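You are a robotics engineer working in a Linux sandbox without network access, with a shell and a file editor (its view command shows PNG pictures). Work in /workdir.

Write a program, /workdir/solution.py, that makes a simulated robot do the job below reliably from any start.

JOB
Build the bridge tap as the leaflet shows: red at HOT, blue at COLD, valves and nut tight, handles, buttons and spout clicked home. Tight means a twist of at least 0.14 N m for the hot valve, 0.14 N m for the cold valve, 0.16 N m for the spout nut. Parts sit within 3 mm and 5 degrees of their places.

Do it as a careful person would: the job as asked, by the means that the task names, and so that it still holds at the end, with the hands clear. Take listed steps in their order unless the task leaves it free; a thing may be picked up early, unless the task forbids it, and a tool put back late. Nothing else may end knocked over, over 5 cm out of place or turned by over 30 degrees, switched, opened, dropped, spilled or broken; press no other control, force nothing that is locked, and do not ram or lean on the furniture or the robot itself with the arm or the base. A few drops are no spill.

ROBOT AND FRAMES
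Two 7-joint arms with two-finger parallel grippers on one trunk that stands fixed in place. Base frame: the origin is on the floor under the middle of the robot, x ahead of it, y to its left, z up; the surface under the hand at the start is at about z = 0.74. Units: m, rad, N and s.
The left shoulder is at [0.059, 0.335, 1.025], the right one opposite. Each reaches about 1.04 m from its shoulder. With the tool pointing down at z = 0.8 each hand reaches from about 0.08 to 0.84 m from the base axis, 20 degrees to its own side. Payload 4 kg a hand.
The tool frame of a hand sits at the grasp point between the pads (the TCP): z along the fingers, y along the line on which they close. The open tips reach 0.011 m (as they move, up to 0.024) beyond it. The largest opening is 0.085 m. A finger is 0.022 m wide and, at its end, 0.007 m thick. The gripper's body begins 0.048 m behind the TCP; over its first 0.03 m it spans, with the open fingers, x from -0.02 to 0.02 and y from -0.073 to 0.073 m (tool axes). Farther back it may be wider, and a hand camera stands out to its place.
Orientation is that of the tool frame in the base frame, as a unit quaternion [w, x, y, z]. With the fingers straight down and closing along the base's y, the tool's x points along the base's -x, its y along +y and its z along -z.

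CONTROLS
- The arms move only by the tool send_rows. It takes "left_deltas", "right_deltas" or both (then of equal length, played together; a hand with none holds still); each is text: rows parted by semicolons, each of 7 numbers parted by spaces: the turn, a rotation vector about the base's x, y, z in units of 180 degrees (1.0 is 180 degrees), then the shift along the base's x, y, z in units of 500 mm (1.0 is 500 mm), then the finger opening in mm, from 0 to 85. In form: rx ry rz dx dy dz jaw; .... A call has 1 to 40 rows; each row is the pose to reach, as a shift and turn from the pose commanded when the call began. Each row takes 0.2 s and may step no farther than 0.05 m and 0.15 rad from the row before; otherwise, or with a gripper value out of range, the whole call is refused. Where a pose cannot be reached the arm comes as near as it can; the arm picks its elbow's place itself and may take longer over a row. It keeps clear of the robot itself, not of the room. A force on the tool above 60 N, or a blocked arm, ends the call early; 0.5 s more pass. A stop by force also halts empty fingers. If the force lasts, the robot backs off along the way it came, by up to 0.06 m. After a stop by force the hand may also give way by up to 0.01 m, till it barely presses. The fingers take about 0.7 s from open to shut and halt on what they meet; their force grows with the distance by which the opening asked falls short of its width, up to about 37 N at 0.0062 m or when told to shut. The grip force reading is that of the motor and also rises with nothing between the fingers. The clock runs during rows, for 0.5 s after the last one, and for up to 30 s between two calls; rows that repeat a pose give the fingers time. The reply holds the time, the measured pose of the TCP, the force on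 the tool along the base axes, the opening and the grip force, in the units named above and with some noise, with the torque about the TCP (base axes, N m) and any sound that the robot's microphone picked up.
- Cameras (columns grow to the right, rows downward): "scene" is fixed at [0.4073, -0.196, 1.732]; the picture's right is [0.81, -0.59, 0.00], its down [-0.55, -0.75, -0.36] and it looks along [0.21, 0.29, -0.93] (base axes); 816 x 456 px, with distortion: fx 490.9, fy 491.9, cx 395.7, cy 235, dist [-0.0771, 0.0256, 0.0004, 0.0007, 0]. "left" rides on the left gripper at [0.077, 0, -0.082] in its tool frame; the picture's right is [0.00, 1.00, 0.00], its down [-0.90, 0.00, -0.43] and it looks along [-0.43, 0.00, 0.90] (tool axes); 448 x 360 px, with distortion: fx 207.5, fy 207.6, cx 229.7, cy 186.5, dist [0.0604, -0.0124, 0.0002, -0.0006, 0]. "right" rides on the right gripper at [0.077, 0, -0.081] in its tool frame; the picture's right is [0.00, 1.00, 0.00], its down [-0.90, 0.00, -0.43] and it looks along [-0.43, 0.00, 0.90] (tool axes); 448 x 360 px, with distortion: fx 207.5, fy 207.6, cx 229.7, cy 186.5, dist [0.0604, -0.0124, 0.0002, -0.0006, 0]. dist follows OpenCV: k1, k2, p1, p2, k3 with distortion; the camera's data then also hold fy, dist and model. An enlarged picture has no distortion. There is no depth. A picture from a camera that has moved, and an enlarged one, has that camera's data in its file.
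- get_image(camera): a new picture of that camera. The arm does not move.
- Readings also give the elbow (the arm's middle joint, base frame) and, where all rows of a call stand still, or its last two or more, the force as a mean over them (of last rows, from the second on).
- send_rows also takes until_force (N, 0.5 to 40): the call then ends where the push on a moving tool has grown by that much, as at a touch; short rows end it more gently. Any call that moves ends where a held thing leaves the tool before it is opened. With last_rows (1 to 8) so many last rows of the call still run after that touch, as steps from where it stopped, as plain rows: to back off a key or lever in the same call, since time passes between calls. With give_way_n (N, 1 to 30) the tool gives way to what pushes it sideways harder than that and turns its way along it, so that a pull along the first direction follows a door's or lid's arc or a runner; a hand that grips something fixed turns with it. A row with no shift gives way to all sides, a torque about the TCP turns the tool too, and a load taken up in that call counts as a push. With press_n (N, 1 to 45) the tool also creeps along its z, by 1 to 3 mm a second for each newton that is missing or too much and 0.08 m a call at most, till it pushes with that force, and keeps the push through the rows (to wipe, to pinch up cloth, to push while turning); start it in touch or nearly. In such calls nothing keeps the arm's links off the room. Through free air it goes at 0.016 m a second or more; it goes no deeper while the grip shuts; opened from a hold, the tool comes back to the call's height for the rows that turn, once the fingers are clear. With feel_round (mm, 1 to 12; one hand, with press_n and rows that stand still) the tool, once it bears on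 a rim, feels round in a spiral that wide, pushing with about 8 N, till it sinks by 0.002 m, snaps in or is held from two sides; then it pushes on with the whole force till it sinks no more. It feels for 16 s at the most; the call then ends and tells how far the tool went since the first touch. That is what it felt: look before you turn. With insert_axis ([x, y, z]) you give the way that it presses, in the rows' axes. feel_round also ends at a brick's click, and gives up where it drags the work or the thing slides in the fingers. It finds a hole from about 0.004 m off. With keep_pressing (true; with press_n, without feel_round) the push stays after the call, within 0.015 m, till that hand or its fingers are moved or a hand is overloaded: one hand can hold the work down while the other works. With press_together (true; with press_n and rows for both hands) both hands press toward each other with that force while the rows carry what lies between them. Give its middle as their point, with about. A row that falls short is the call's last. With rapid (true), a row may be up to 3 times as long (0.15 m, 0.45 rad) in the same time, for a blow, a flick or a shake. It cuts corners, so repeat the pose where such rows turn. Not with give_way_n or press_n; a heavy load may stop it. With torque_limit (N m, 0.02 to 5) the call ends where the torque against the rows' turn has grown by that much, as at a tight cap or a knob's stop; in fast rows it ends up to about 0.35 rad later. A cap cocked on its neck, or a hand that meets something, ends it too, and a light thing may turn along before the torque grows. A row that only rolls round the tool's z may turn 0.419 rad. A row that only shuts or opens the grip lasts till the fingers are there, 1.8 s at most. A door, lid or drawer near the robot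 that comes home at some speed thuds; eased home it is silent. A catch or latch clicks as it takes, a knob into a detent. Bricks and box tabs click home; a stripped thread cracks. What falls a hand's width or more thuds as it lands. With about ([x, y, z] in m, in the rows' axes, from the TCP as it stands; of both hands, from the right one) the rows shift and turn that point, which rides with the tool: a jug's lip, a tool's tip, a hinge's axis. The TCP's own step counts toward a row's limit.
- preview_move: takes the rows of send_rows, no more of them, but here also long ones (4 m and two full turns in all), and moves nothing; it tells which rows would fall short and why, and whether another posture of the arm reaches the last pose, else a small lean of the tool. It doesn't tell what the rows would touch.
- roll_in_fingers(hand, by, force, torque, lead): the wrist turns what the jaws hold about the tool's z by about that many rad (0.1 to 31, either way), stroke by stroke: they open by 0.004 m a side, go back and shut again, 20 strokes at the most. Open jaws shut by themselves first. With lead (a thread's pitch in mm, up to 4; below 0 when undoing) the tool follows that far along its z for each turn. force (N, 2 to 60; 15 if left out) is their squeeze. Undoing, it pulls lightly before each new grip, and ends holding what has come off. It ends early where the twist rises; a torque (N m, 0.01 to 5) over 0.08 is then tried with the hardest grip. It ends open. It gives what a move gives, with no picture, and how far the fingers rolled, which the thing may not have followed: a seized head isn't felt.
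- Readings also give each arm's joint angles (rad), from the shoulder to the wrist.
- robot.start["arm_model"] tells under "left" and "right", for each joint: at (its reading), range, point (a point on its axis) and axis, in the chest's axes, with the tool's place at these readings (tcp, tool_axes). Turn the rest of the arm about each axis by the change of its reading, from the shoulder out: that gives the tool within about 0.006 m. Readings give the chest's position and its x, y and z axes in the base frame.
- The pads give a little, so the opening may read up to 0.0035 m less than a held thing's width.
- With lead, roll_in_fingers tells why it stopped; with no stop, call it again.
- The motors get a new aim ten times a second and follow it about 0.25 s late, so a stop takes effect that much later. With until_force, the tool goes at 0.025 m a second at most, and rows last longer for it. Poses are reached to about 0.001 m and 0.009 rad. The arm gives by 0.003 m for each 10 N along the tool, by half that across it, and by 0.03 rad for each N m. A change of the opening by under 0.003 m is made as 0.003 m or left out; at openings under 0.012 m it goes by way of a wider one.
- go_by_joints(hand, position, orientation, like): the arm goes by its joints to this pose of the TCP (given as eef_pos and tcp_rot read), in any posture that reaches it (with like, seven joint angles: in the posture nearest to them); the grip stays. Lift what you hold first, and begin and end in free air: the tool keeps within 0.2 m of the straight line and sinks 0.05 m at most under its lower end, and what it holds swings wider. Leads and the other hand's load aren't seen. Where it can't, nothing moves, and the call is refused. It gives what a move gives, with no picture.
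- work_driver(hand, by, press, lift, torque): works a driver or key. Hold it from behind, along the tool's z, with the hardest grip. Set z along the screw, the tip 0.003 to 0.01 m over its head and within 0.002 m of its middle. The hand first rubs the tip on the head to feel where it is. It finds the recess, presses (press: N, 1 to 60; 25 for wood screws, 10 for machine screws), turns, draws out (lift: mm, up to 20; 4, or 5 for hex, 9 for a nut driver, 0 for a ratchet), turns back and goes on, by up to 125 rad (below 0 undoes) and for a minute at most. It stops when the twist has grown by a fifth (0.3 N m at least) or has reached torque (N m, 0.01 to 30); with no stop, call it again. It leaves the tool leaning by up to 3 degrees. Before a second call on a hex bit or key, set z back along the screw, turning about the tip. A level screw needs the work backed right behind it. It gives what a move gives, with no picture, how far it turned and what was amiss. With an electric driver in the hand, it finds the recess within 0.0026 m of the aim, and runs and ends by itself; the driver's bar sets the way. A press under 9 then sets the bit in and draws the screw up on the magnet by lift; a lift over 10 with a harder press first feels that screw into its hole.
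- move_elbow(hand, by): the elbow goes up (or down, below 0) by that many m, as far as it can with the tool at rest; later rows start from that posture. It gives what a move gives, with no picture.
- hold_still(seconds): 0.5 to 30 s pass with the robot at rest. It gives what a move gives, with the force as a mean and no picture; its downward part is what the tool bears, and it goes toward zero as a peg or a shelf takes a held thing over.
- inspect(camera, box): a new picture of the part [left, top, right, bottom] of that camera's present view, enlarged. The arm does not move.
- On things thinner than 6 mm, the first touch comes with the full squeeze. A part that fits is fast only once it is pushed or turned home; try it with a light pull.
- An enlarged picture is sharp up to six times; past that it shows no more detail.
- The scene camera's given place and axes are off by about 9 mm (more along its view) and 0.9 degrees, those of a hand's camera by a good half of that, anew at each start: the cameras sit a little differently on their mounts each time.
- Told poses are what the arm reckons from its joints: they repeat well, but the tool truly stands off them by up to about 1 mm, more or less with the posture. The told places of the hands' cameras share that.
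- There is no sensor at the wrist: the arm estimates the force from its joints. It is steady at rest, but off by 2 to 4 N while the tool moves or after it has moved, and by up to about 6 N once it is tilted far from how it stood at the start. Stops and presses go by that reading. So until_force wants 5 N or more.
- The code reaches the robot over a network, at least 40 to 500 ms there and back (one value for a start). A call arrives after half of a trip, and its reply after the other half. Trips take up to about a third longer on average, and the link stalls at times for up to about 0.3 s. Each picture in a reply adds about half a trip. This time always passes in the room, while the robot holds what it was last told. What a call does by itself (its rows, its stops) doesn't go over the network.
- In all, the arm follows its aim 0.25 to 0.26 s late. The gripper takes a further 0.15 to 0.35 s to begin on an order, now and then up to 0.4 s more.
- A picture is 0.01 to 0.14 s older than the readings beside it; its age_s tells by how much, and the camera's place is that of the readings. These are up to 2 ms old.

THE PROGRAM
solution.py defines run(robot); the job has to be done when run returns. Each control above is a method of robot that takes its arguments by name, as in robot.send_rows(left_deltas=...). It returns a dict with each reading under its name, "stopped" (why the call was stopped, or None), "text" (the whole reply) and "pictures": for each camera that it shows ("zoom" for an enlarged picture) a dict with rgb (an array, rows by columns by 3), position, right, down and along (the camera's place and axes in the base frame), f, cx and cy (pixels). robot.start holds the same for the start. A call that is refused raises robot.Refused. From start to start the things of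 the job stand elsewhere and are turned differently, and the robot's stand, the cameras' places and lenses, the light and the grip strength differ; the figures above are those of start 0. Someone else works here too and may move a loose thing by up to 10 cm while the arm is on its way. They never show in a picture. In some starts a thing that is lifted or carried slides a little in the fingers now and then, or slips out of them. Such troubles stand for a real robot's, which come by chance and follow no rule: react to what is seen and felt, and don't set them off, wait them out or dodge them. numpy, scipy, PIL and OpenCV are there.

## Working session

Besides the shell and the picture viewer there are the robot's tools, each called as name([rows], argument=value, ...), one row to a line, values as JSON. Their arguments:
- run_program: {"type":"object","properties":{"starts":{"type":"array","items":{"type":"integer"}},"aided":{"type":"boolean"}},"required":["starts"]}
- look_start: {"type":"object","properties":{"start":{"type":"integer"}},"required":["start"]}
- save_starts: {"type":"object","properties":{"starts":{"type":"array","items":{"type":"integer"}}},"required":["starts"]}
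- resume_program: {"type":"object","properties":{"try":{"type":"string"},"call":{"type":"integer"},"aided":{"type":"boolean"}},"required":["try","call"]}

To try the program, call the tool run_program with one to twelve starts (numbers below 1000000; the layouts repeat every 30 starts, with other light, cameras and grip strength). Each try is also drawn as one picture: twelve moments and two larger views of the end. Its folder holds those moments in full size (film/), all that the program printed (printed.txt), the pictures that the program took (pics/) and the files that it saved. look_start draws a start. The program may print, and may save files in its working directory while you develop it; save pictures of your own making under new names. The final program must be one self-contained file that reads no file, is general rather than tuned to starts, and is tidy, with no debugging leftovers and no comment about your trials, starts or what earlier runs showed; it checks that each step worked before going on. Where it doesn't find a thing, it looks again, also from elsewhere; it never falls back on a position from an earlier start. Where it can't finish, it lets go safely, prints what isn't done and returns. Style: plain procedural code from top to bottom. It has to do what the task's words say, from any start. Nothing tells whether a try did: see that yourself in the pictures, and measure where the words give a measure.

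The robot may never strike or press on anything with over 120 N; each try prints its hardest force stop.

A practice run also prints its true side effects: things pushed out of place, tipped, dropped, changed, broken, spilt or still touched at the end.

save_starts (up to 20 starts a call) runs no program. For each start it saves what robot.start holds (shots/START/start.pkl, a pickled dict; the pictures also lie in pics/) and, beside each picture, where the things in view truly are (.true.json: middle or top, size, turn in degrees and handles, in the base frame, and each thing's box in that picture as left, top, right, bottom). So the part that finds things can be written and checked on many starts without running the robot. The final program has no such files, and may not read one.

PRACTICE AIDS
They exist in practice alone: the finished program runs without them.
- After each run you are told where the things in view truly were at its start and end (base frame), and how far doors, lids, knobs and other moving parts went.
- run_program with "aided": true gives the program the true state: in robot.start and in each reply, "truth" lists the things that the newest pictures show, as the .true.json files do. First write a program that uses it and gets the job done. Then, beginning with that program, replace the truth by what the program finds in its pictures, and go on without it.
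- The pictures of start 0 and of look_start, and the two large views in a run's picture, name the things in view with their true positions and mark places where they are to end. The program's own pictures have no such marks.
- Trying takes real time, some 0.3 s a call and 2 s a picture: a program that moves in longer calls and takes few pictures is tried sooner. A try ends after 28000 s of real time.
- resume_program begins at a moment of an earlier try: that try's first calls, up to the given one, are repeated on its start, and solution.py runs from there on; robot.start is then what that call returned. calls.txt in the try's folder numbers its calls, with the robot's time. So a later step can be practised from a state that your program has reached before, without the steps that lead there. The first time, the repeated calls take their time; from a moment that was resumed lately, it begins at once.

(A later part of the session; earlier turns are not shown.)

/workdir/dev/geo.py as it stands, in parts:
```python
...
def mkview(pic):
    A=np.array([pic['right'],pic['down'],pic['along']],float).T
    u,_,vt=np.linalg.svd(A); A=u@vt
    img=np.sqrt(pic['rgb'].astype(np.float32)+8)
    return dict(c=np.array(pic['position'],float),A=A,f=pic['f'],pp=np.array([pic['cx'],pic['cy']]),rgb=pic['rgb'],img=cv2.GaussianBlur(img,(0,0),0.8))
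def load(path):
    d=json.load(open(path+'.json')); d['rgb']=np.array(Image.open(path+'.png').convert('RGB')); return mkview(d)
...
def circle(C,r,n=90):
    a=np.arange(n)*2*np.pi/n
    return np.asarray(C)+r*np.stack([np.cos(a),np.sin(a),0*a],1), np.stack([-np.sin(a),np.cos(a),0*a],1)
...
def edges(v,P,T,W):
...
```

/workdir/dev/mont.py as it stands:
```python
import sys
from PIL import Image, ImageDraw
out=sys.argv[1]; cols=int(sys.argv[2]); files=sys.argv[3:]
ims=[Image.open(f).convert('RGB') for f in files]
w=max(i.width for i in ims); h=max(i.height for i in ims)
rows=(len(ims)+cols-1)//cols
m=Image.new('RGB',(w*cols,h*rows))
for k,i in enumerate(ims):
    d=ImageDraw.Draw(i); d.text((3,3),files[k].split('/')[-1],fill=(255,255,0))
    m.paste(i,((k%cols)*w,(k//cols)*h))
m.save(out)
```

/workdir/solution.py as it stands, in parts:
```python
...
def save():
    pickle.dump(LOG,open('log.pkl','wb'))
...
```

```bash
cd /workdir; d=$(ls -d runs/* | tail -1); echo $d; sed -e 's/ q \[[^]]*\]//' $d/printed.txt | cut -c1-260 | head -90;  python3 dev/mont.py pics/a.png 3 $d/pics/*_zoom.png
```

```text
runs/011_start5
spout nut at 377.2 right [0.5691, -0.1858, 0.778] [0.0, 0.0, 1.0, 0.0] F [-1.0, -1.2, 0.2] T [0.03, -0.12, 0.16] w 0.0559 0.1 {}
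grip 379.0 right [0.5693, -0.1858, 0.7782] [0.0, 0.0, 1.0, 0.0] F [-1.1, -1.2, 0.2] T [0.03, -0.13, 0.16] w 0.0 31.3 {}
    truth [('spout nut', [0.724, 0.005, 0.771], 63.0, 180)]
lift 381.7 right [0.5295, -0.1666, 0.8748] [0.001, 0.0, 1.0, -0.001] F [-0.5, -0.3, -0.4] T [0.01, -0.14, -0.09] w 0.0 30.8 {}
    truth [('spout nut', [0.724, 0.005, 0.771], 63.0, 180)]
over 386.3 right [0.6665, -0.0002, 0.8643] [0.0, 0.0, 1.0, 0.004] F [-0.8, -1.0, 1.1] T [0.08, -0.2, 0.14] w 0.0 31.1 {}
    truth [('spout nut', [0.724, 0.005, 0.771], 63.0, 180), ('tap body', [0.666, 0.0, 0.792], -90.0, 0)]
    [0.6663, -0.0004, 0.8617] [-1.0, 0.3, 1.5] [([0.724, 0.005, 0.771], 63.0, 180)] {}
    [0.6665, -0.0, 0.8607] [-0.8, -0.7, 1.0] [([0.724, 0.005, 0.771], 63.0, 180)] {}
    [0.6665, -0.0, 0.8583] [-0.5, -0.8, 1.6] [([0.724, 0.005, 0.771], 63.0, 180)] {}
    [0.6665, 0.0003, 0.8579] [-1.2, -0.3, 4.0] [([0.724, 0.005, 0.771], 63.0, 180)] {}
    [0.6665, 0.0004, 0.8579] [-2.3, -1.0, 6.4] [([0.724, 0.005, 0.771], 63.0, 180)] {}
    [0.6665, 0.0003, 0.8579] [-3.0, -1.5, 8.8] [([0.724, 0.005, 0.771], 63.0, 180)] {}
turn 397.3 right [0.6681, 0.0007, 0.8579] [-0.002, 0.864, -0.504, -0.001] F [1.3, 0.7, 7.1] T [-0.27, -0.08, 0.05] w 0.0 32.2 {}
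    truth [('spout nut', [0.724, 0.005, 0.771], 63.0, 180), ('tap body', [0.666, 0.0, 0.792], -90.0, 0)]
back 404.1 right [0.6664, -0.0002, 0.8515] [-0.001, 0.001, 1.0, 0.004] F [-0.4, -1.1, 0.3] T [0.01, 0.05, -0.06] w 0.05 0.1 {}
turn 407.6 right [0.6659, -0.0004, 0.8513] [-0.001, 0.17, 0.985, 0.002] F [-1.3, -2.4, 0.9] T [-0.04, 0.02, -0.1] w 0.0296 41.1 {'stopped': 'stopped in row 2 (right hand): the torque grew by the amount asked; the commanded pose is now the measured one', 'stopp
    truth [('spout nut', [0.724, 0.005, 0.771], 63.0, 180), ('tap body', [0.666, 0.0, 0.792], -90.0, 0)]
[0.07, -0.13, 0.48] [-0.001, 0.169, 0.986, 0.002]     truth [('spout nut', [0.724, 0.005, 0.771], 63.0, 180), ('tap body', [0.666, 0.0, 0.792], -90.0, 0)]
[0.06, -0.01, 0.72] [-0.001, 0.179, 0.984, 0.001]     truth [('spout nut', [0.724, 0.005, 0.771], 63.0, 180), ('tap body', [0.666, 0.0, 0.792], -90.0, 0)]
open 411.6 right [0.6666, -0.0001, 0.8513] [-0.002, 0.189, 0.982, 0.001] F [-1.1, -0.3, 0.6] T [-0.19, -0.05, -0.18] w 0.0564 0.0 {}
    truth [('spout nut', [0.724, 0.005, 0.771], 63.0, 180), ('tap body', [0.666, 0.0, 0.792], -90.0, 0)]
hot handle at 420.1 right [0.5924, -0.2814, 0.7926] [0.096, -0.247, 0.964, 0.025] F [-0.6, -1.3, 0.8] T [0.05, 0.12, -0.02] w 0.0384 0.0 {}
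grip 421.9 right [0.5925, -0.2811, 0.7931] [0.099, -0.243, 0.965, 0.025] F [-0.9, 0.6, 1.5] T [-0.32, 0.01, -0.04] w 0.024 41.7 {}
    truth [('hot handle', [0.595, -0.28, 0.764], -90.0, 1)]
lift 424.6 right [0.5522, -0.2526, 0.91] [0.097, -0.247, 0.964, 0.027] F [-0.3, -0.7, -1.6] T [0.02, 0.03, -0.07] w 0.024 42.0 {}
    truth [('hot handle', [0.555, -0.252, 0.881], -90.0, 1)]
over 429.7 right [0.6642, 0.0738, 0.898] [0.098, -0.247, 0.964, 0.024] F [-1.9, -0.9, -0.4] T [-0.02, 0.02, -0.05] w 0.024 41.9 {}
    truth [('hot handle', [0.667, 0.074, 0.869], -88.0, 0), ('tap body', [0.666, 0.0, 0.792], -90.0, 0)]
    [0.6642, 0.0735, 0.8962] [-2.4, -0.6, -0.2] [([0.667, 0.074, 0.867], -88.0, 0)] {}
    [0.6644, 0.0735, 0.8937] [-1.3, -0.3, -1.1] [([0.667, 0.074, 0.865], -88.0, 0)] {}
    [0.6632, 0.0738, 0.8921] [-1.6, -0.4, -2.3] [([0.666, 0.075, 0.863], -88.0, 0)] {}
    [0.6636, 0.0737, 0.8895] [-1.2, -1.0, -1.9] [([0.666, 0.074, 0.86], -88.0, 0)] {}
    [0.6633, 0.0737, 0.8882] [-0.9, -0.8, -1.2] [([0.666, 0.074, 0.859], -88.0, 0)] {}
    [0.6638, 0.0736, 0.8861] [-0.9, -0.6, -1.2] [([0.666, 0.075, 0.857], -88.0, 0)] {}
    [0.6637, 0.074, 0.8842] [-0.5, -0.1, -1.5] [([0.666, 0.075, 0.855], -88.0, 0)] {}
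    [0.6638, 0.074, 0.8817] [0.1, 0.6, -0.3] [([0.666, 0.075, 0.853], -88.0, 0)] {}
    [0.6638, 0.074, 0.8816] [-0.7, 0.0, 2.6] [([0.666, 0.075, 0.853], -88.0, 0)] {}
    [0.6638, 0.074, 0.8816] [-1.0, -0.2, 3.9] [([0.666, 0.075, 0.853], -88.0, 0)] {}
    [0.6637, 0.074, 0.8815] [-1.6, -0.7, 6.1] [([0.666, 0.075, 0.853], -88.0, 0)] {}
    [0.6637, 0.074, 0.8815] [-2.4, -1.2, 8.5] [([0.666, 0.075, 0.853], -88.0, 0)] {}
    [0.6637, 0.074, 0.8815] [-3.1, -1.7, 10.6] [([0.666, 0.075, 0.853], -88.0, 0)] {}
    [0.6637, 0.074, 0.8814] [-4.0, -2.3, 12.8] [([0.666, 0.075, 0.853], -88.0, 0)] {}
    [0.6637, 0.0741, 0.8814] [-4.8, -2.8, 15.2] [([0.666, 0.075, 0.853], -88.0, 0)] {}
    [0.6637, 0.074, 0.8813] [-4.7, -2.0, 16.9] [([0.666, 0.075, 0.853], -88.0, 0)] {}
    [0.6638, 0.0741, 0.8813] [-6.4, -4.0, 19.7] [([0.667, 0.075, 0.853], -88.0, 0)] {}
    [0.6638, 0.074, 0.8812] [-6.0, -3.4, 21.7] [([0.667, 0.075, 0.853], -88.0, 0)] {}
open 449.9 right [0.6646, 0.0737, 0.8803] [0.105, -0.246, 0.963, 0.025] F [0.2, 0.0, 0.5] T [-0.21, 0.29, -0.01] w 0.0381 0.0 {}
    truth [('hot handle', [0.666, 0.074, 0.853], -87.0, 0), ('tap body', [0.666, 0.0, 0.792], -90.0, 0)]
hot button at 461.9 left [0.7643, 0.1802, 0.7997] [0.05, 0.099, 0.994, -0.007] F [-1.0, 0.1, 0.1] T [0.07, -0.34, 0.02] w 0.036 0.1 {}
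grip 463.4 left [0.7643, 0.1801, 0.7997] [0.049, 0.099, 0.994, -0.007] F [-1.0, 0.1, 0.0] T [0.06, -0.34, 0.02] w 0.0216 41.7 {}
    truth [('hot button', [0.765, 0.179, 0.775], -90.0, 0)]
lift 466.4 left [0.7243, 0.1623, 0.916] [0.051, 0.1, 0.994, -0.003] F [0.0, -0.1, 0.4] T [-0.15, -0.1, 0.01] w 0.0216 41.8 {}
    truth [('hot button', [0.726, 0.162, 0.891], -90.0, 0)]
over 470.1 left [0.665, 0.0748, 0.9009] [0.049, 0.1, 0.994, -0.006] F [0.0, 0.6, 0.2] T [-0.23, -0.05, 0.0] w 0.0216 41.8 {}
    truth [('hot button', [0.666, 0.074, 0.876], -90.0, 0), ('tap body', [0.666, 0.0, 0.792], -90.0, 0)]
    [0.6639, 0.075, 0.8986] [-0.4, 0.1, -0.4] [([0.665, 0.074, 0.874], -90.0, 0)] {}
    [0.6642, 0.0749, 0.8966] [-0.7, 0.8, 0.8] [([0.666, 0.074, 0.872], -90.0, 0)] {}
    [0.6642, 0.075, 0.8942] [-0.9, 0.2, 0.5] [([0.665, 0.074, 0.87], -90.0, 0)] {}
    [0.6643, 0.0748, 0.8937] [-1.5, 0.9, 2.6] [([0.666, 0.074, 0.869], -90.0, 0)] {}
    [0.6646, 0.0744, 0.8936] [-1.8, 1.1, 5.2] [([0.666, 0.074, 0.869], -90.0, 0)] {}
    [0.6651, 0.0744, 0.8935] [-2.2, 0.5, 7.4] [([0.666, 0.074, 0.869], -90.0, 0)] {}
    [0.665, 0.0747, 0.8933] [-2.2, 1.5, 9.8] [([0.667, 0.074, 0.869], -90.0, 0)] {}
    [0.6651, 0.0747, 0.8932] [-3.2, 2.1, 12.3] [([0.667, 0.074, 0.869], -90.0, 0)] {}
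    [0.6651, 0.0747, 0.8931] [-4.3, 2.6, 14.9] [([0.667, 0.074, 0.869], -90.0, 0)] {}
    [0.6652, 0.0748, 0.8931] [-5.4, 3.1, 17.0] [([0.667, 0.074, 0.869], -90.0, 0)] {}
    [0.6652, 0.0748, 0.893] [-5.9, 3.4, 18.9] [([0.667, 0.074, 0.869], -90.0, 0)] {}
    [0.6653, 0.0749, 0.8929] [-7.0, 4.1, 21.5] [([0.667, 0.074, 0.869], -90.0, 1)] {}
    [0.6652, 0.0745, 0.8922] [-7.8, 4.4, 23.9] [([0.667, 0.074, 0.868], -90.0, 0)] {'heard': 'snap'}
    [0.6652, 0.0745, 0.8922] [-7.9, 4.6, 26.1] [([0.667, 0.074, 0.868], -90.0, 0)] {}
open 486.5 left [0.6653, 0.0747, 0.8923] [0.053, 0.099, 0.994, -0.006] F [-0.4, 0.9, 1.6] T [-0.23, -0.06, 0.09] w 0.0364 0.0 {}
    truth [('hot button', [0.667, 0.074, 0.868], -90.0, 0), ('tap body', [0.666, 0.0, 0.792], -90.0, 0)]
```

```bash
cd /workdir; ls runs; ls runs/011_start5/film; awk '$1>=104 && $1<=122' runs/011_start5/calls.txt | tr '\n' ';'
```

```text
002_start1
004_start2
005_start5
006_start5
007_start5
008_start5
009_start5
010_start5
011_start5
00_150s.png
01_168s.png
02_188s.png
03_211s.png
04_238s.png
05_268s.png
06_300s.png
07_334s.png
08_371s.png
09_412s.png
10_457s.png
11_490s.png
104 221.6 s send_rows;105 222.9 s send_rows;106 224.7 s send_rows;107 225.6 s send_rows;108 227.5 s send_rows;109 228.7 s send_rows;110 230.1 s send_rows;111 230.3 s inspect;112 232.7 s send_rows;113 233.7 s send_rows;114 234.6 s send_rows;115 238.0 s send_rows;116 238.3 s inspect;117 245.6 s send_rows;118 247.1 s send_rows;119 251.9 s send_rows;120 253.1 s send_rows;121 254.7 s send_rows;122 261.7 s send_rows;
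```

View /workdir/runs/011_start5/film.png

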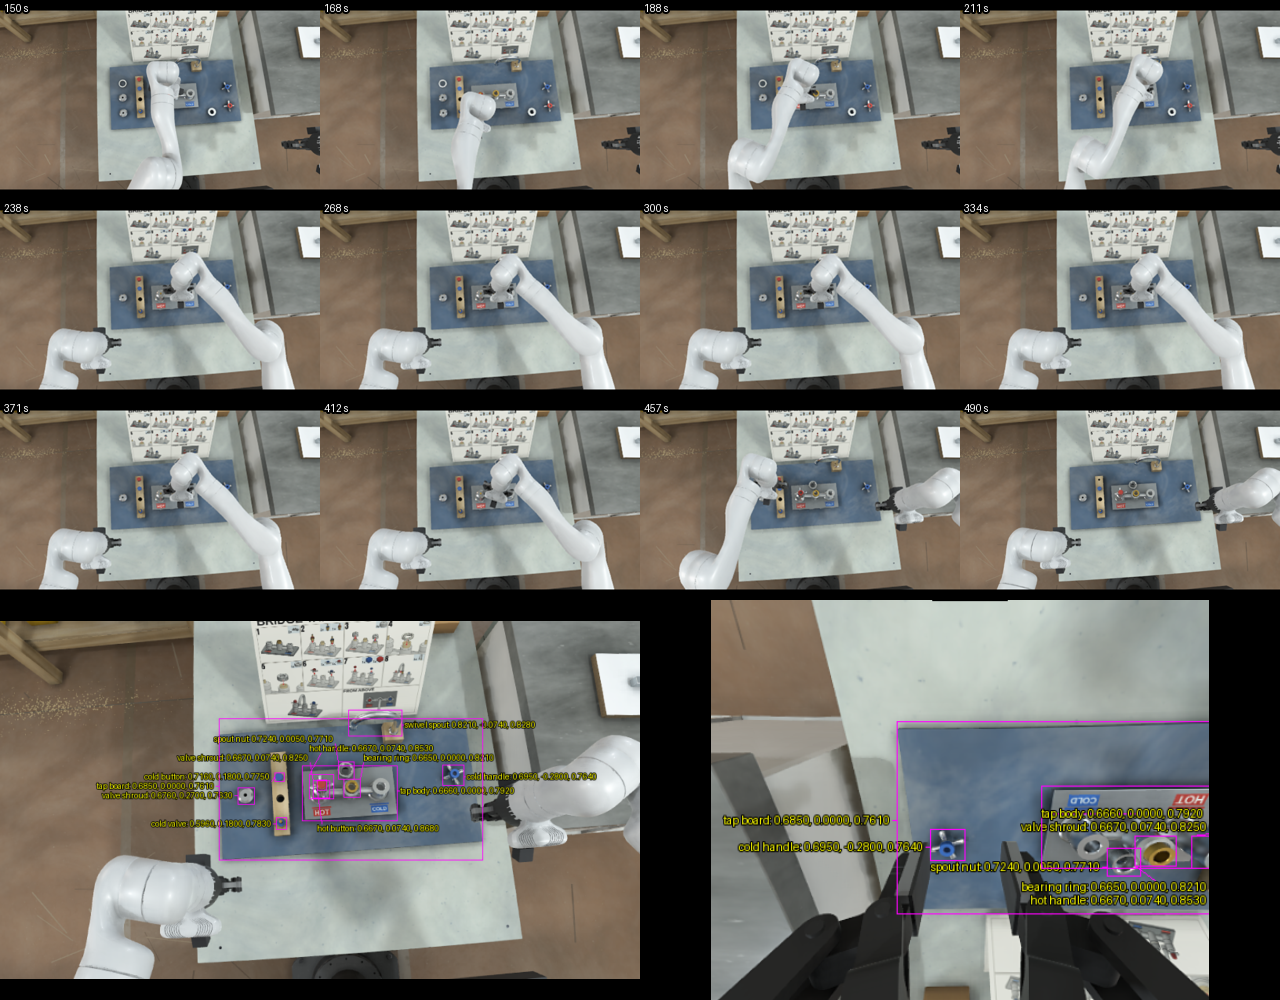

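View /workdir/pics/a.png

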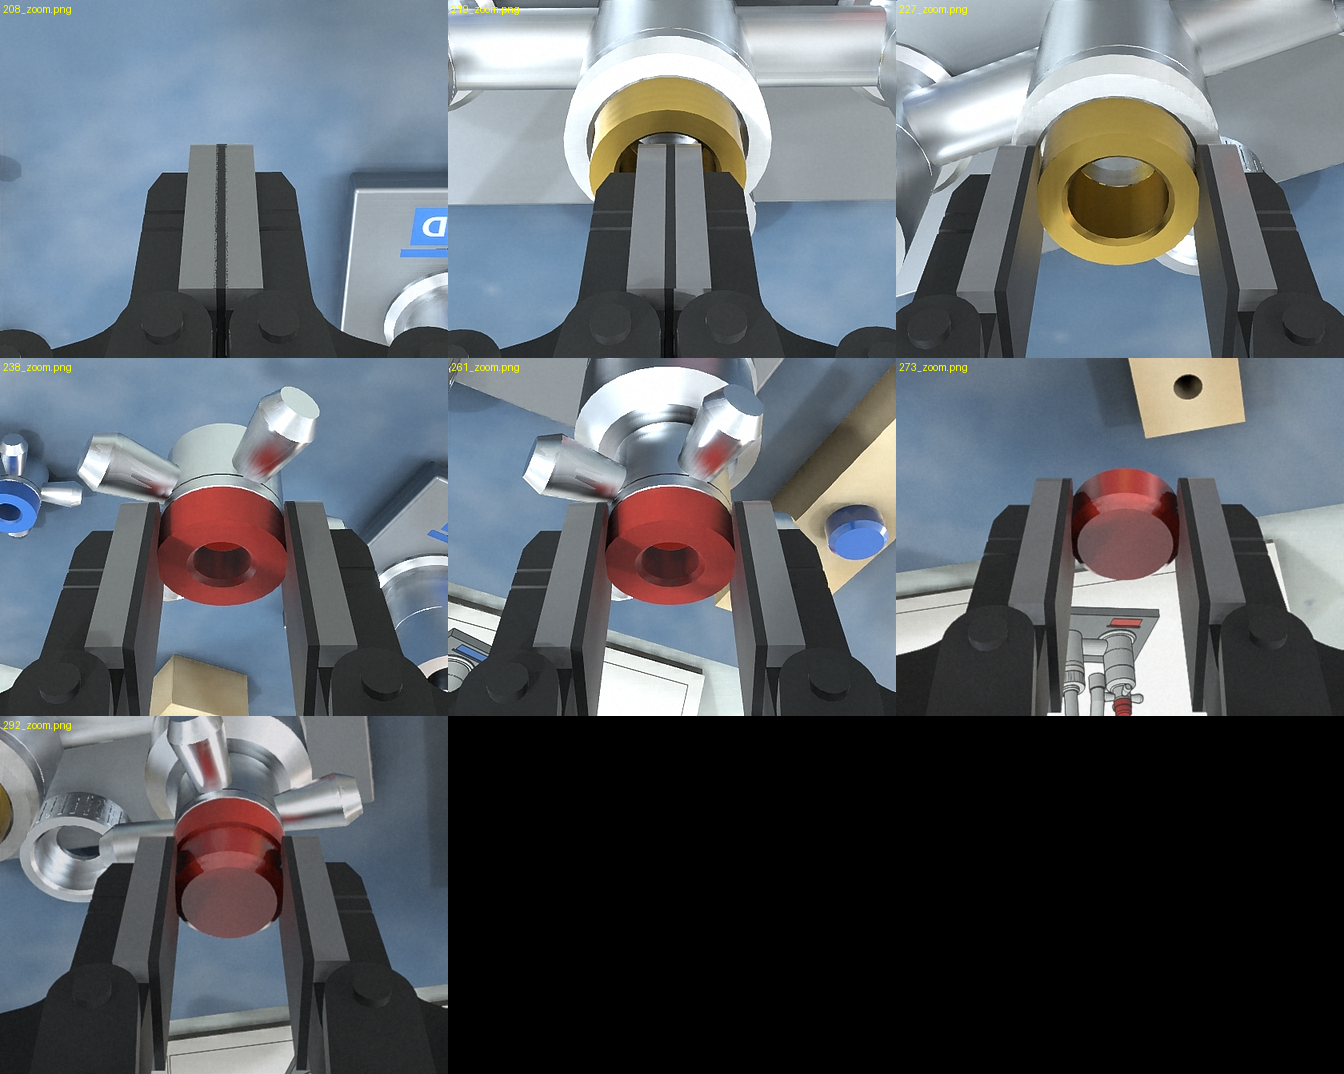

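```bash
cd /workdir
cat > dev/p1_vision.py <<'EOF'

# ---------------------------------------------------------------- seeing

def make_view(picture, mount, fingers=None):
    """An enlarged picture with its corrected camera, its edge image and its colour maps."""
    axes = orthonormal(np.array([picture["right"], picture["down"], picture["along"]], float).T)
    told = frame(picture["position"], axes)
    rgb = cv2.GaussianBlur(picture["rgb"].astype(np.float32), (0, 0), 0.8)
    return {"told": told, "camera": told @ frame(mount[:3], turn(mount[3:])), "f": picture["f"],
            "middle": np.array([picture["cx"], picture["cy"]]), "rgb": rgb,
            "image": np.sqrt(rgb + 8), "fingers": fingers}


def project(view, points):
    q = local(view["camera"], points)
    return q[..., :2] / np.maximum(q[..., 2:], 1e-3) * view["f"] + view["middle"]


def on_plane(view, pixel, z):
    ray = view["camera"][:3, :3] @ np.append((np.asarray(pixel) - view["middle"]) / view["f"], 1)
    return view["camera"][:3, 3] + ray * (z - view["camera"][2, 3]) / min(ray[2], -0.05)


def in_picture(view, uv, margin=3):
    rows, columns = view["image"].shape[:2]
    return np.all((uv > margin) & (uv < [columns - 1 - margin, rows - 1 - margin]), axis=-1)


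def sample(image, uv):
    uv = np.atleast_3d(uv).astype(np.float32) if uv.ndim == 3 else uv[None].astype(np.float32)
    return cv2.remap(image, uv[..., 0], uv[..., 1], cv2.INTER_LINEAR, borderMode=cv2.BORDER_REPLICATE)


def colour_map(view, colour):
    """How well each pixel has the colour, from 0 to 1."""
    if colour not in view:
        r, g, b = np.moveaxis(np.log(view["rgb"] + 6), -1, 0)
        margin = {"red": np.minimum(r - g - 0.42, r - b - 0.42),
                  "blue": np.minimum(b - g - 0.34, b - r - 0.55),
                  "brass": np.minimum(g - b - 0.36, np.minimum(r - g + 0.05, 0.55 - r + g)),
                  "wood": np.minimum(g - b - 0.07, np.minimum(r - g, 0.45 - r + g))}[colour]
        view[colour] = np.clip(0.5 + margin / 0.12, 0, 1).astype(np.float32)
    return view[colour]


def edge_maps(view):
    """For each of twelve directions, how well an edge runs across it near each pixel."""
    if "edges" not in view:
        gx = cv2.Sobel(view["image"], cv2.CV_32F, 1, 0, scale=1 / 8)
        gy = cv2.Sobel(view["image"], cv2.CV_32F, 0, 1, scale=1 / 8)
        a, b, power = (gx * gx - gy * gy).sum(-1), 2 * (gx * gy).sum(-1), (gx * gx + gy * gy).sum(-1)
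        strength = power / (power + 0.02)
        maps = []
        for angle in np.arange(12) * np.pi / 12:
            match = np.clip((a * np.cos(2 * angle) + b * np.sin(2 * angle)) / (power + 1e-6), 0, 1)
            maps.append(cv2.GaussianBlur((strength * match ** 3).astype(np.float32), (0, 0), 0.8))
        view["edges"] = np.array(maps) - 0.5 * np.mean(maps, axis=0)
    return view["edges"]


def solid_lines(solid, eye, spacing):
    """Points and tangents along the rims and limbs of one solid, seen from eye in its own axes."""
    points, tangents = [], []
    for r, h in solid["rims"]:
        a = np.linspace(0, 2 * np.pi, max(12, int(2 * np.pi * r / spacing)), endpoint=False)
        points.append(np.c_[r * np.cos(a), r * np.sin(a), h + 0 * a])
        tangents.append(np.c_[-np.sin(a), np.cos(a), 0 * a])
    for (r0, h0), (r1, h1) in solid["walls"]:
        cosine = (r0 + (r1 - r0) * (eye[2] - h0) / (h1 - h0)) / max(np.hypot(eye[0], eye[1]), 1e-6)
        if abs(cosine) < 1:
            for a in np.arctan2(eye[1], eye[0]) + np.array([1, -1]) * np.arccos(cosine):
                ends = np.array([[r * np.cos(a), r * np.sin(a), h] for r, h in ((r0, h0), (r1, h1))])
                n = max(1, int(0.7 * (h1 - h0) / spacing))
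                points.append(ends[0] + ((np.arange(n) + 0.5) / n)[:, None] * (ends[1] - ends[0]))
                tangents.append(np.tile(unit(ends[1] - ends[0]), (n, 1)))
    return points, tangents


def within(solid, points):
    q = local(solid["frame"], points)
    r = (np.hypot(q[..., 0], q[..., 1]) / GRAIN).astype(int)
    h = np.floor(q[..., 2] / GRAIN).astype(int) + 1
    rows, columns = solid["mask"].shape
    return solid["mask"][np.clip(h, 0, rows - 1), np.minimum(r, columns - 1)]


def outline(view, shape, pose, others=(), pixels=4):
    """The visible edge points of a shape and their tangents, in the shape's own axes."""
    eye = local(pose, view["camera"][:3, 3])
    spacing = pixels * np.linalg.norm(eye) / view["f"]
    points, tangents = [], []
    for solid in shape:
        for p, t in zip(*solid_lines(solid, local(solid["frame"], eye), spacing)):
            points.append(place(solid["frame"], p))
            tangents.append(t @ solid["frame"][:3, :3].T)
    points, tangents = np.vstack(points), np.vstack(tangents)
    rays = points[:, None] + unit(eye - points)[:, None] * SIGHT_STEPS[:, None]
    hidden = np.zeros(len(points), bool)
    for solid in shape:
        if solid["mask"] is not None:
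            hidden |= within(solid, rays).any(1)
    rays = place(pose, rays)
    for other, other_pose in others:
        for solid in other:
            if solid["mask"] is not None:
                hidden |= within(solid, local(other_pose, rays)).any(1)
    if view["fingers"]:
        hidden |= behind_fingers(view, place(pose, points))
    return points[~hidden], tangents[~hidden]


def behind_fingers(view, points):
    tool_pose, opening = view["fingers"]
    eye, q = local(tool_pose, view["camera"][:3, 3]), local(tool_pose, points)
    hidden = np.zeros(len(q), bool)
    for low, high in finger_boxes(opening):
        a, b = (low - eye) / (q - eye + 1e-9), (high - eye) / (q - eye + 1e-9)
        enter = np.minimum(a, b).max(1)
        hidden |= (enter < np.maximum(a, b).min(1)) & (enter < 1)
    return hidden


def image_normals(view, pose, points, tangents):
    uv = project(view, place(pose, points))
    along = unit(project(view, place(pose, points + 1e-4 * tangents)) - uv)
    return uv, along, along[:, ::-1] * [1, -1]


def shifted_mean(maps, channels, uv, reach):
    """The mean of the maps over the pixels uv, for every shift of up to reach pixels."""
    size = 2 * reach + 1
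    total = np.zeros((size, size), np.float32)
    rows, columns = maps[0].shape
    for k, (u, v) in zip(channels, np.round(uv).astype(int) - reach):
        u0, v0, u1, v1 = max(u, 0), max(v, 0), min(u + size, columns), min(v + size, rows)
        if u1 > u0 and v1 > v0:
            total[v0 - v:v1 - v, u0 - u:u1 - u] += maps[k][v0:v1, u0:u1]
    return total / max(len(uv), 1)


def search(view, shape, pose, reach, probes=(), others=(), level=True):
    """The best score and pose among the shifts of a pose by up to reach pixels."""
    uv, _, across = image_normals(view, pose, *outline(view, shape, pose, others))
    channels = np.round(np.arctan2(across[:, 1], across[:, 0]) * 12 / np.pi).astype(int) % 12
    score = shifted_mean(edge_maps(view), channels, uv, reach)
    for colour, points in probes:
        uv = project(view, place(pose, points))
        score *= np.minimum(1, 1.3 * shifted_mean([colour_map(view, colour)], [0] * len(uv), uv, reach))
    v, u = np.unravel_index(score.argmax(), score.shape)
    middle = place(pose, middle_of(shape))
    pixel = project(view, middle) + [u - reach, v - reach]
    if level:
        moved = on_plane(view, pixel, middle[2])
    else:
        depth = local(view["camera"], middle)[2]
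        moved = place(view["camera"], np.append((pixel - view["middle"]) / view["f"], 1) * depth)
    return float(score[v, u]), shifted(pose, moved - middle)


def nearest_edges(view, uv, along, across, reach):
    """For each pixel, the offset along its normal to the likeliest edge, and whether there is one."""
    s = np.arange(-reach - 1, reach + 1.01, 0.5)
    line = uv[:, None] + s[:, None] * across[:, None]
    profile = sum(sample(view["image"], line + k * along[:, None]) for k in (-1.5, 0, 1.5)) / 3
    slope = np.linalg.norm(profile[:, 2:] - profile[:, :-2], axis=-1)
    before, at, after, s = slope[:, :-2], slope[:, 1:-1], slope[:, 2:], s[2:-2]
    merit = (at >= after) * (at > before) * np.minimum(at, 0.6) * np.exp(-0.5 * (s / (0.6 * reach)) ** 2)
    pick = np.arange(len(uv)), merit.argmax(1)
    a, b, c = before[pick], at[pick], after[pick]
    return s[pick[1]] + 0.25 * (a - c) / np.minimum(a - 2 * b + c, -1e-6), (merit[pick] > 0) & (b > 0.12)


def fit(views, shape, pose, spread, others=(), axes=np.eye(3), prior=None):
    """Refine a pose on the edges. spread: how far it may shift and turn along axes from the prior."""
    prior = pose if prior is None else prior
    centre = middle_of(shape)
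    stiffness = np.kron(np.eye(2), axes) / np.array(spread)
    for reach in (6, 4, 3, 2, 2):
        lhs, middle = stiffness @ stiffness.T, place(pose, centre)
        rhs = lhs @ np.r_[place(prior, centre) - middle, rotation_vector(prior[:3, :3] @ pose[:3, :3].T)]
        matches, agreed = [], []
        for view in views:
            points, tangents = outline(view, shape, pose, others)
            uv, along, across = image_normals(view, pose, points, tangents)
            seen = in_picture(view, uv)
            if seen.sum() < 15:
                continue
            points, uv, along, across = points[seen], uv[seen], along[seen], across[seen]
            offset, found = nearest_edges(view, uv, along, across, reach)
            world = place(pose, points)
            slope = np.stack([((project(view, world + 1e-5 * d) - uv) * across).sum(1) / 1e-5 for d in np.eye(3)], 1)
            jacobian = np.c_[slope, np.cross(world - middle, slope)]
            weight = found / (1 + (offset / (0.3 * reach)) ** 2) * min(1, 40 / len(uv))
            lhs, rhs = lhs + jacobian.T * weight @ jacobian, rhs + jacobian.T * weight @ offset
            agreed.append(found & (np.abs(offset) < 0.9))
            good = agreed[-1]
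            matches.append((view, points[good], (uv + offset[:, None] * across)[good], across[good]))
        if not matches:
            return pose, 0.0, []
        step = np.linalg.solve(lhs, rhs)
        pose = shifted(turned(pose, step[3:], middle), step[:3])
    return pose, float(np.concatenate(agreed).mean()), matches
EOF
cat > dev/p0_head.py <<'EOF'
"""Build the bridge tap as its leaflet shows."""

import cv2
import numpy as np
from scipy.optimize import least_squares
from scipy.spatial.transform import Rotation

MM = 0.001
UP = np.array([0.0, 0.0, 1.0])
GRAIN = 0.25 * MM
SIGHT_STEPS = np.geomspace(0.9 * MM, 110 * MM, 28)


# ---------------------------------------------------------------- poses

def unit(v):
    return v / np.maximum(np.linalg.norm(v, axis=-1, keepdims=True), 1e-12)


def turn(vector):
    return Rotation.from_rotvec(vector).as_matrix()


def rotation_vector(matrix):
    return Rotation.from_matrix(matrix).as_rotvec()


def orthonormal(matrix):
    u, _, v = np.linalg.svd(matrix)
    return u @ v


def frame(position=(0, 0, 0), axes=np.eye(3)):
    pose = np.eye(4)
    pose[:3, :3], pose[:3, 3] = axes, position
    return pose


def place(pose, points):
    return np.asarray(points) @ pose[:3, :3].T + pose[:3, 3]


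def local(pose, points):
    return (np.asarray(points) - pose[:3, 3]) @ pose[:3, :3]


def shifted(pose, shift):
    return frame(pose[:3, 3] + shift, pose[:3, :3])


def turned(pose, vector, about):
    rotation = turn(vector)
    return frame(about + rotation @ (pose[:3, 3] - about), rotation @ pose[:3, :3])


def swing(a, b):
    """The smallest turn that takes direction a to direction b."""
    cross = np.cross(a, b)
    return unit(cross) * np.arctan2(np.linalg.norm(cross), np.dot(a, b))


def bearing(v):
    return float(np.arctan2(v[1], v[0]))


def wrap(angle, period=2 * np.pi):
    return (angle + period / 2) % period - period / 2


# ---------------------------------------------------------------- the parts' shapes

def lathe(section, at=(0, 0, 0), axis=UP, rims=True, walls=True, opaque=True):
    """A solid of revolution from its section [(radius, height), ...] in mm, listed anticlockwise."""
    section = np.array(section, float) * MM
    mask = None
    if opaque:
        mask = np.zeros(np.ceil(section.max(0) / GRAIN).astype(int)[::-1] + 4, np.uint8)
        cv2.fillPoly(mask, [np.round(section / GRAIN + [0, 1]).astype(np.int32)], 1)
        mask = cv2.erode(mask, np.ones((3, 3), np.uint8)) > 0
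    return {"frame": frame(np.array(at) * MM, turn(swing(UP, unit(np.array(axis, float))))), "mask": mask,
            "rims": [p for p in section if p[0] > 0 and rims], "section": section,
            "walls": [(p, q) for p, q in zip(section, section[1:]) if q[1] > p[1] and p[0] > 0 and walls]}


def rod(radius, start, end, **kind):
    length = np.linalg.norm(np.subtract(end, start))
    return lathe([(0, 0), (radius, 0), (radius, length), (0, length)], start, np.subtract(end, start), **kind)


def moved(shape, pose):
    return [dict(solid, frame=pose @ solid["frame"]) for solid in shape]


def middle_of(shape):
    """The point of a shape that its best edges lie around: the top of its first solid."""
    return place(shape[0]["frame"], [0, 0, shape[0]["section"][:, 1].max()])


def fingertip(opening):
    """How far the fingertips reach beyond the TCP."""
    return float(np.interp(opening, [0, 0.012, 0.023, 0.042, 0.06, 0.085], [0.0233, 0.0242, 0.0241, 0.0224, 0.019, 0.011]))


def finger_boxes(opening):
    """The pads and links of both fingers as boxes in the tool's axes."""
    inner, tip = opening / 2, fingertip(opening)
    boxes = [np.array([[-0.0115, inner, tip - 0.04], [0.0115, inner + 0.008, tip]]),
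             np.array([[-0.009, inner + 0.007, tip - 0.04], [0.009, inner + 0.016, tip - 0.008]]),
             np.array([[-0.02, inner + 0.002, tip - 0.075], [0.02, inner + 0.03, tip - 0.037]])]
    return boxes + [np.sort(box * [1, -1, 1], axis=0) for box in boxes]


ARCH = [(55 - 55 * np.cos(a), 0, 93 + 55 * np.sin(a)) for a in np.linspace(0, np.pi, 13)]
SPOKE = [(0, 0), (3, 0), (5.5, 4), (4.2, 18), (0, 18)]
SHAPES = {
    "valve": [lathe([(0, 35), (10.4, 35), (10.4, 39), (0, 39)]),
              lathe([(0, 39), (4, 39), (4, 59), (3, 60), (0, 60)]),
              lathe([(0, 0), (8.5, 0), (8.5, 20), (0, 20)]),
              rod(13, (0, 0, 20), (0, 0, 35), rims=False, walls=False)],
    "shroud": [lathe([(17, 0), (20.5, 0), (20.5, 18.5), (15, 24), (4.7, 24), (4.7, 21), (17, 21)])],
    "ring": [lathe([(15.4, 0), (21, 0), (21, 8), (16.6, 8), (15.4, 7)])],
    "nut": [lathe([(15.4, 0), (20.3, 0), (20.3, 16), (11.2, 16), (9.1, 14.8), (9.1, 12), (15.4, 12)])],
    "handle": [lathe([(5.1, 18), (12, 18), (12, 26), (6.5, 26), (5.1, 25)]),
               lathe([(4.3, 0), (11.5, 0), (11.5, 18), (4.3, 18)])]
              + [lathe(SPOKE, (29 * x, 29 * y, 10), (-x, -y, 0)) for x, y in ((1, 0), (0, 1), (-1, 0), (0, -1))],
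    "button": [lathe([(0, 0), (4.8, 0), (4.8, 6), (11, 6), (11, 14), (9, 16), (0, 16)])],
    "spout": [lathe([(0, 0), (8.3, 0), (8.3, 31), (12.5, 31), (12.5, 35), (10, 36.5), (0, 36.5)]),
              rod(10, (0, 0, 36.5), ARCH[0], rims=False), rod(11.5, (110, 0, 70), (110, 0, 90))]
             + [rod(10, a, b, rims=False, opaque=False) for a, b in zip(ARCH, ARCH[1:])],
    "column": [lathe([(9.6, 37), (21, 37), (21, 62), (11.7, 62), (9.6, 60.8)])],
    "boss": [lathe([(8.7, 66), (15, 66), (15, 83), (10.4, 83), (8.7, 82)]),
             lathe([(0, 60), (21, 60), (21, 66), (0, 66)])],
}
EOF
cat > dev/dv.py <<'EOF'
"""offline helpers"""
import json,pickle,sys
from PIL import Image
exec(open('/workdir/dev/p0_head.py').read()); exec(open('/workdir/dev/p1_vision.py').read())
np.set_printoptions(suppress=True,linewidth=170)
def loadpic(path):
    d=json.load(open(path+'.json')); d['rgb']=np.array(Image.open(path+'.png').convert('RGB')); return d
def draw(view,items,scale=2,others=()):
    im=cv2.resize(np.clip(view['rgb'],0,255).astype(np.uint8),None,fx=scale,fy=scale,interpolation=cv2.INTER_CUBIC)
    for shape,pose in items:
        p,t=outline(view,shape,pose,others,pixels=5)
        for u,v in project(view,place(pose,p)):
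            cv2.circle(im,(int(round((u+.5)*scale-.5)),int(round((v+.5)*scale-.5))),1 if scale>1 else 0,(0,255,0),-1)
    return im
def sheet(ims,cols,path):
    h=max(i.shape[0] for i in ims); w=max(i.shape[1] for i in ims); rows=(len(ims)+cols-1)//cols
    m=np.zeros((rows*h,cols*w,3),np.uint8)
    for k,i in enumerate(ims): m[(k//cols)*h:(k//cols)*h+i.shape[0],(k%cols)*w:(k%cols)*w+i.shape[1]]=i
    Image.fromarray(m).save(path)
EOF
cat > dev/t1.py <<'EOF'
exec(open('/workdir/dev/dv.py').read())
import time
X={'left':np.array([-1.39,2.98,-2.6,4.5,6.32,0.07])*1e-3,'right':np.array([0.4,-1.28,2.85,-6.33,2.48,7.19])*1e-3}
ims=[]
for n,h,k,p,yaw in [('005_start5/pics/010','left','valve',[0.661,0.18,0.754],0),('005_start5/pics/007','left','shroud',[0.596,0.27,0.752],0),('005_start5/pics/012','left','button',[0.716,0.18,0.768],0),
   ('005_start5/pics/023','right','nut',[0.571,-0.185,0.752],0),('005_start5/pics/025','right','handle',[0.596,-0.28,0.752],0),('005_start5/pics/031','right','spout',[0.821,-0.129,0.752],np.pi/2),
   ('007_start5/pics/010','left','valve',[0.661,0.18,0.838],0),('011_start5/pics/238','right','handle',[0.556,-0.252,0.869],0),('005_start5/pics/032','right','spout',[0.821,-0.129,0.752],np.pi/2)]:
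    v=make_view(loadpic(f'runs/{n}_zoom'),X[h]); t=time.time()
    s,P=search(v,SHAPES[k],frame(p,turn([0,0,yaw])),25); t1=time.time()
    P,q,m=fit([v],SHAPES[k],P,[0.004,0.004,0.004,0.02,0.02,0.05])
    print(k,round(s,2),round(q,2),P[:3,3].round(4),np.degrees(rotation_vector(P[:3,:3])).round(1),round(t1-t,3),round(time.time()-t1,3))
    ims.append(cv2.resize(draw(v,[(SHAPES[k],P)]),None,fx=.72,fy=.72,interpolation=cv2.INTER_AREA))
sheet(ims,3,'pics/a.png')
EOF
python3 dev/t1.py
```

```text
valve 0.4 0.5 [0.6605 0.1797 0.7535] [-0.3 -0.7 -0. ] 0.067 0.014
shroud 0.5 0.64 [0.595  0.2692 0.7528] [-0.2  0.4  0. ] 0.049 0.014
button 0.61 0.76 [0.7171 0.1792 0.7681] [-0.3 -0.5  0. ] 0.04 0.009
nut 0.58 0.78 [ 0.5687 -0.1844  0.7526] [-0.1 -0.   0. ] 0.036 0.014
handle 0.45 0.59 [ 0.5959 -0.2793  0.7523] [-0.  -0.2 -0.2] 0.041 0.034
spout 0.3 0.43 [ 0.8186 -0.1252  0.7515] [-0.   0.2 88.6] 0.035 0.016
valve 0.5 0.54 [0.661  0.1793 0.8381] [-0.1  0.3 -0. ] 0.037 0.013
handle 0.36 0.51 [ 0.5561 -0.251   0.869 ] [-0.   0.2  0. ] 0.04 0.036
spout 0.12 0.35 [ 0.8219 -0.1285  0.7518] [ 0.2 -0.1 90. ] 0.04 0.022
```

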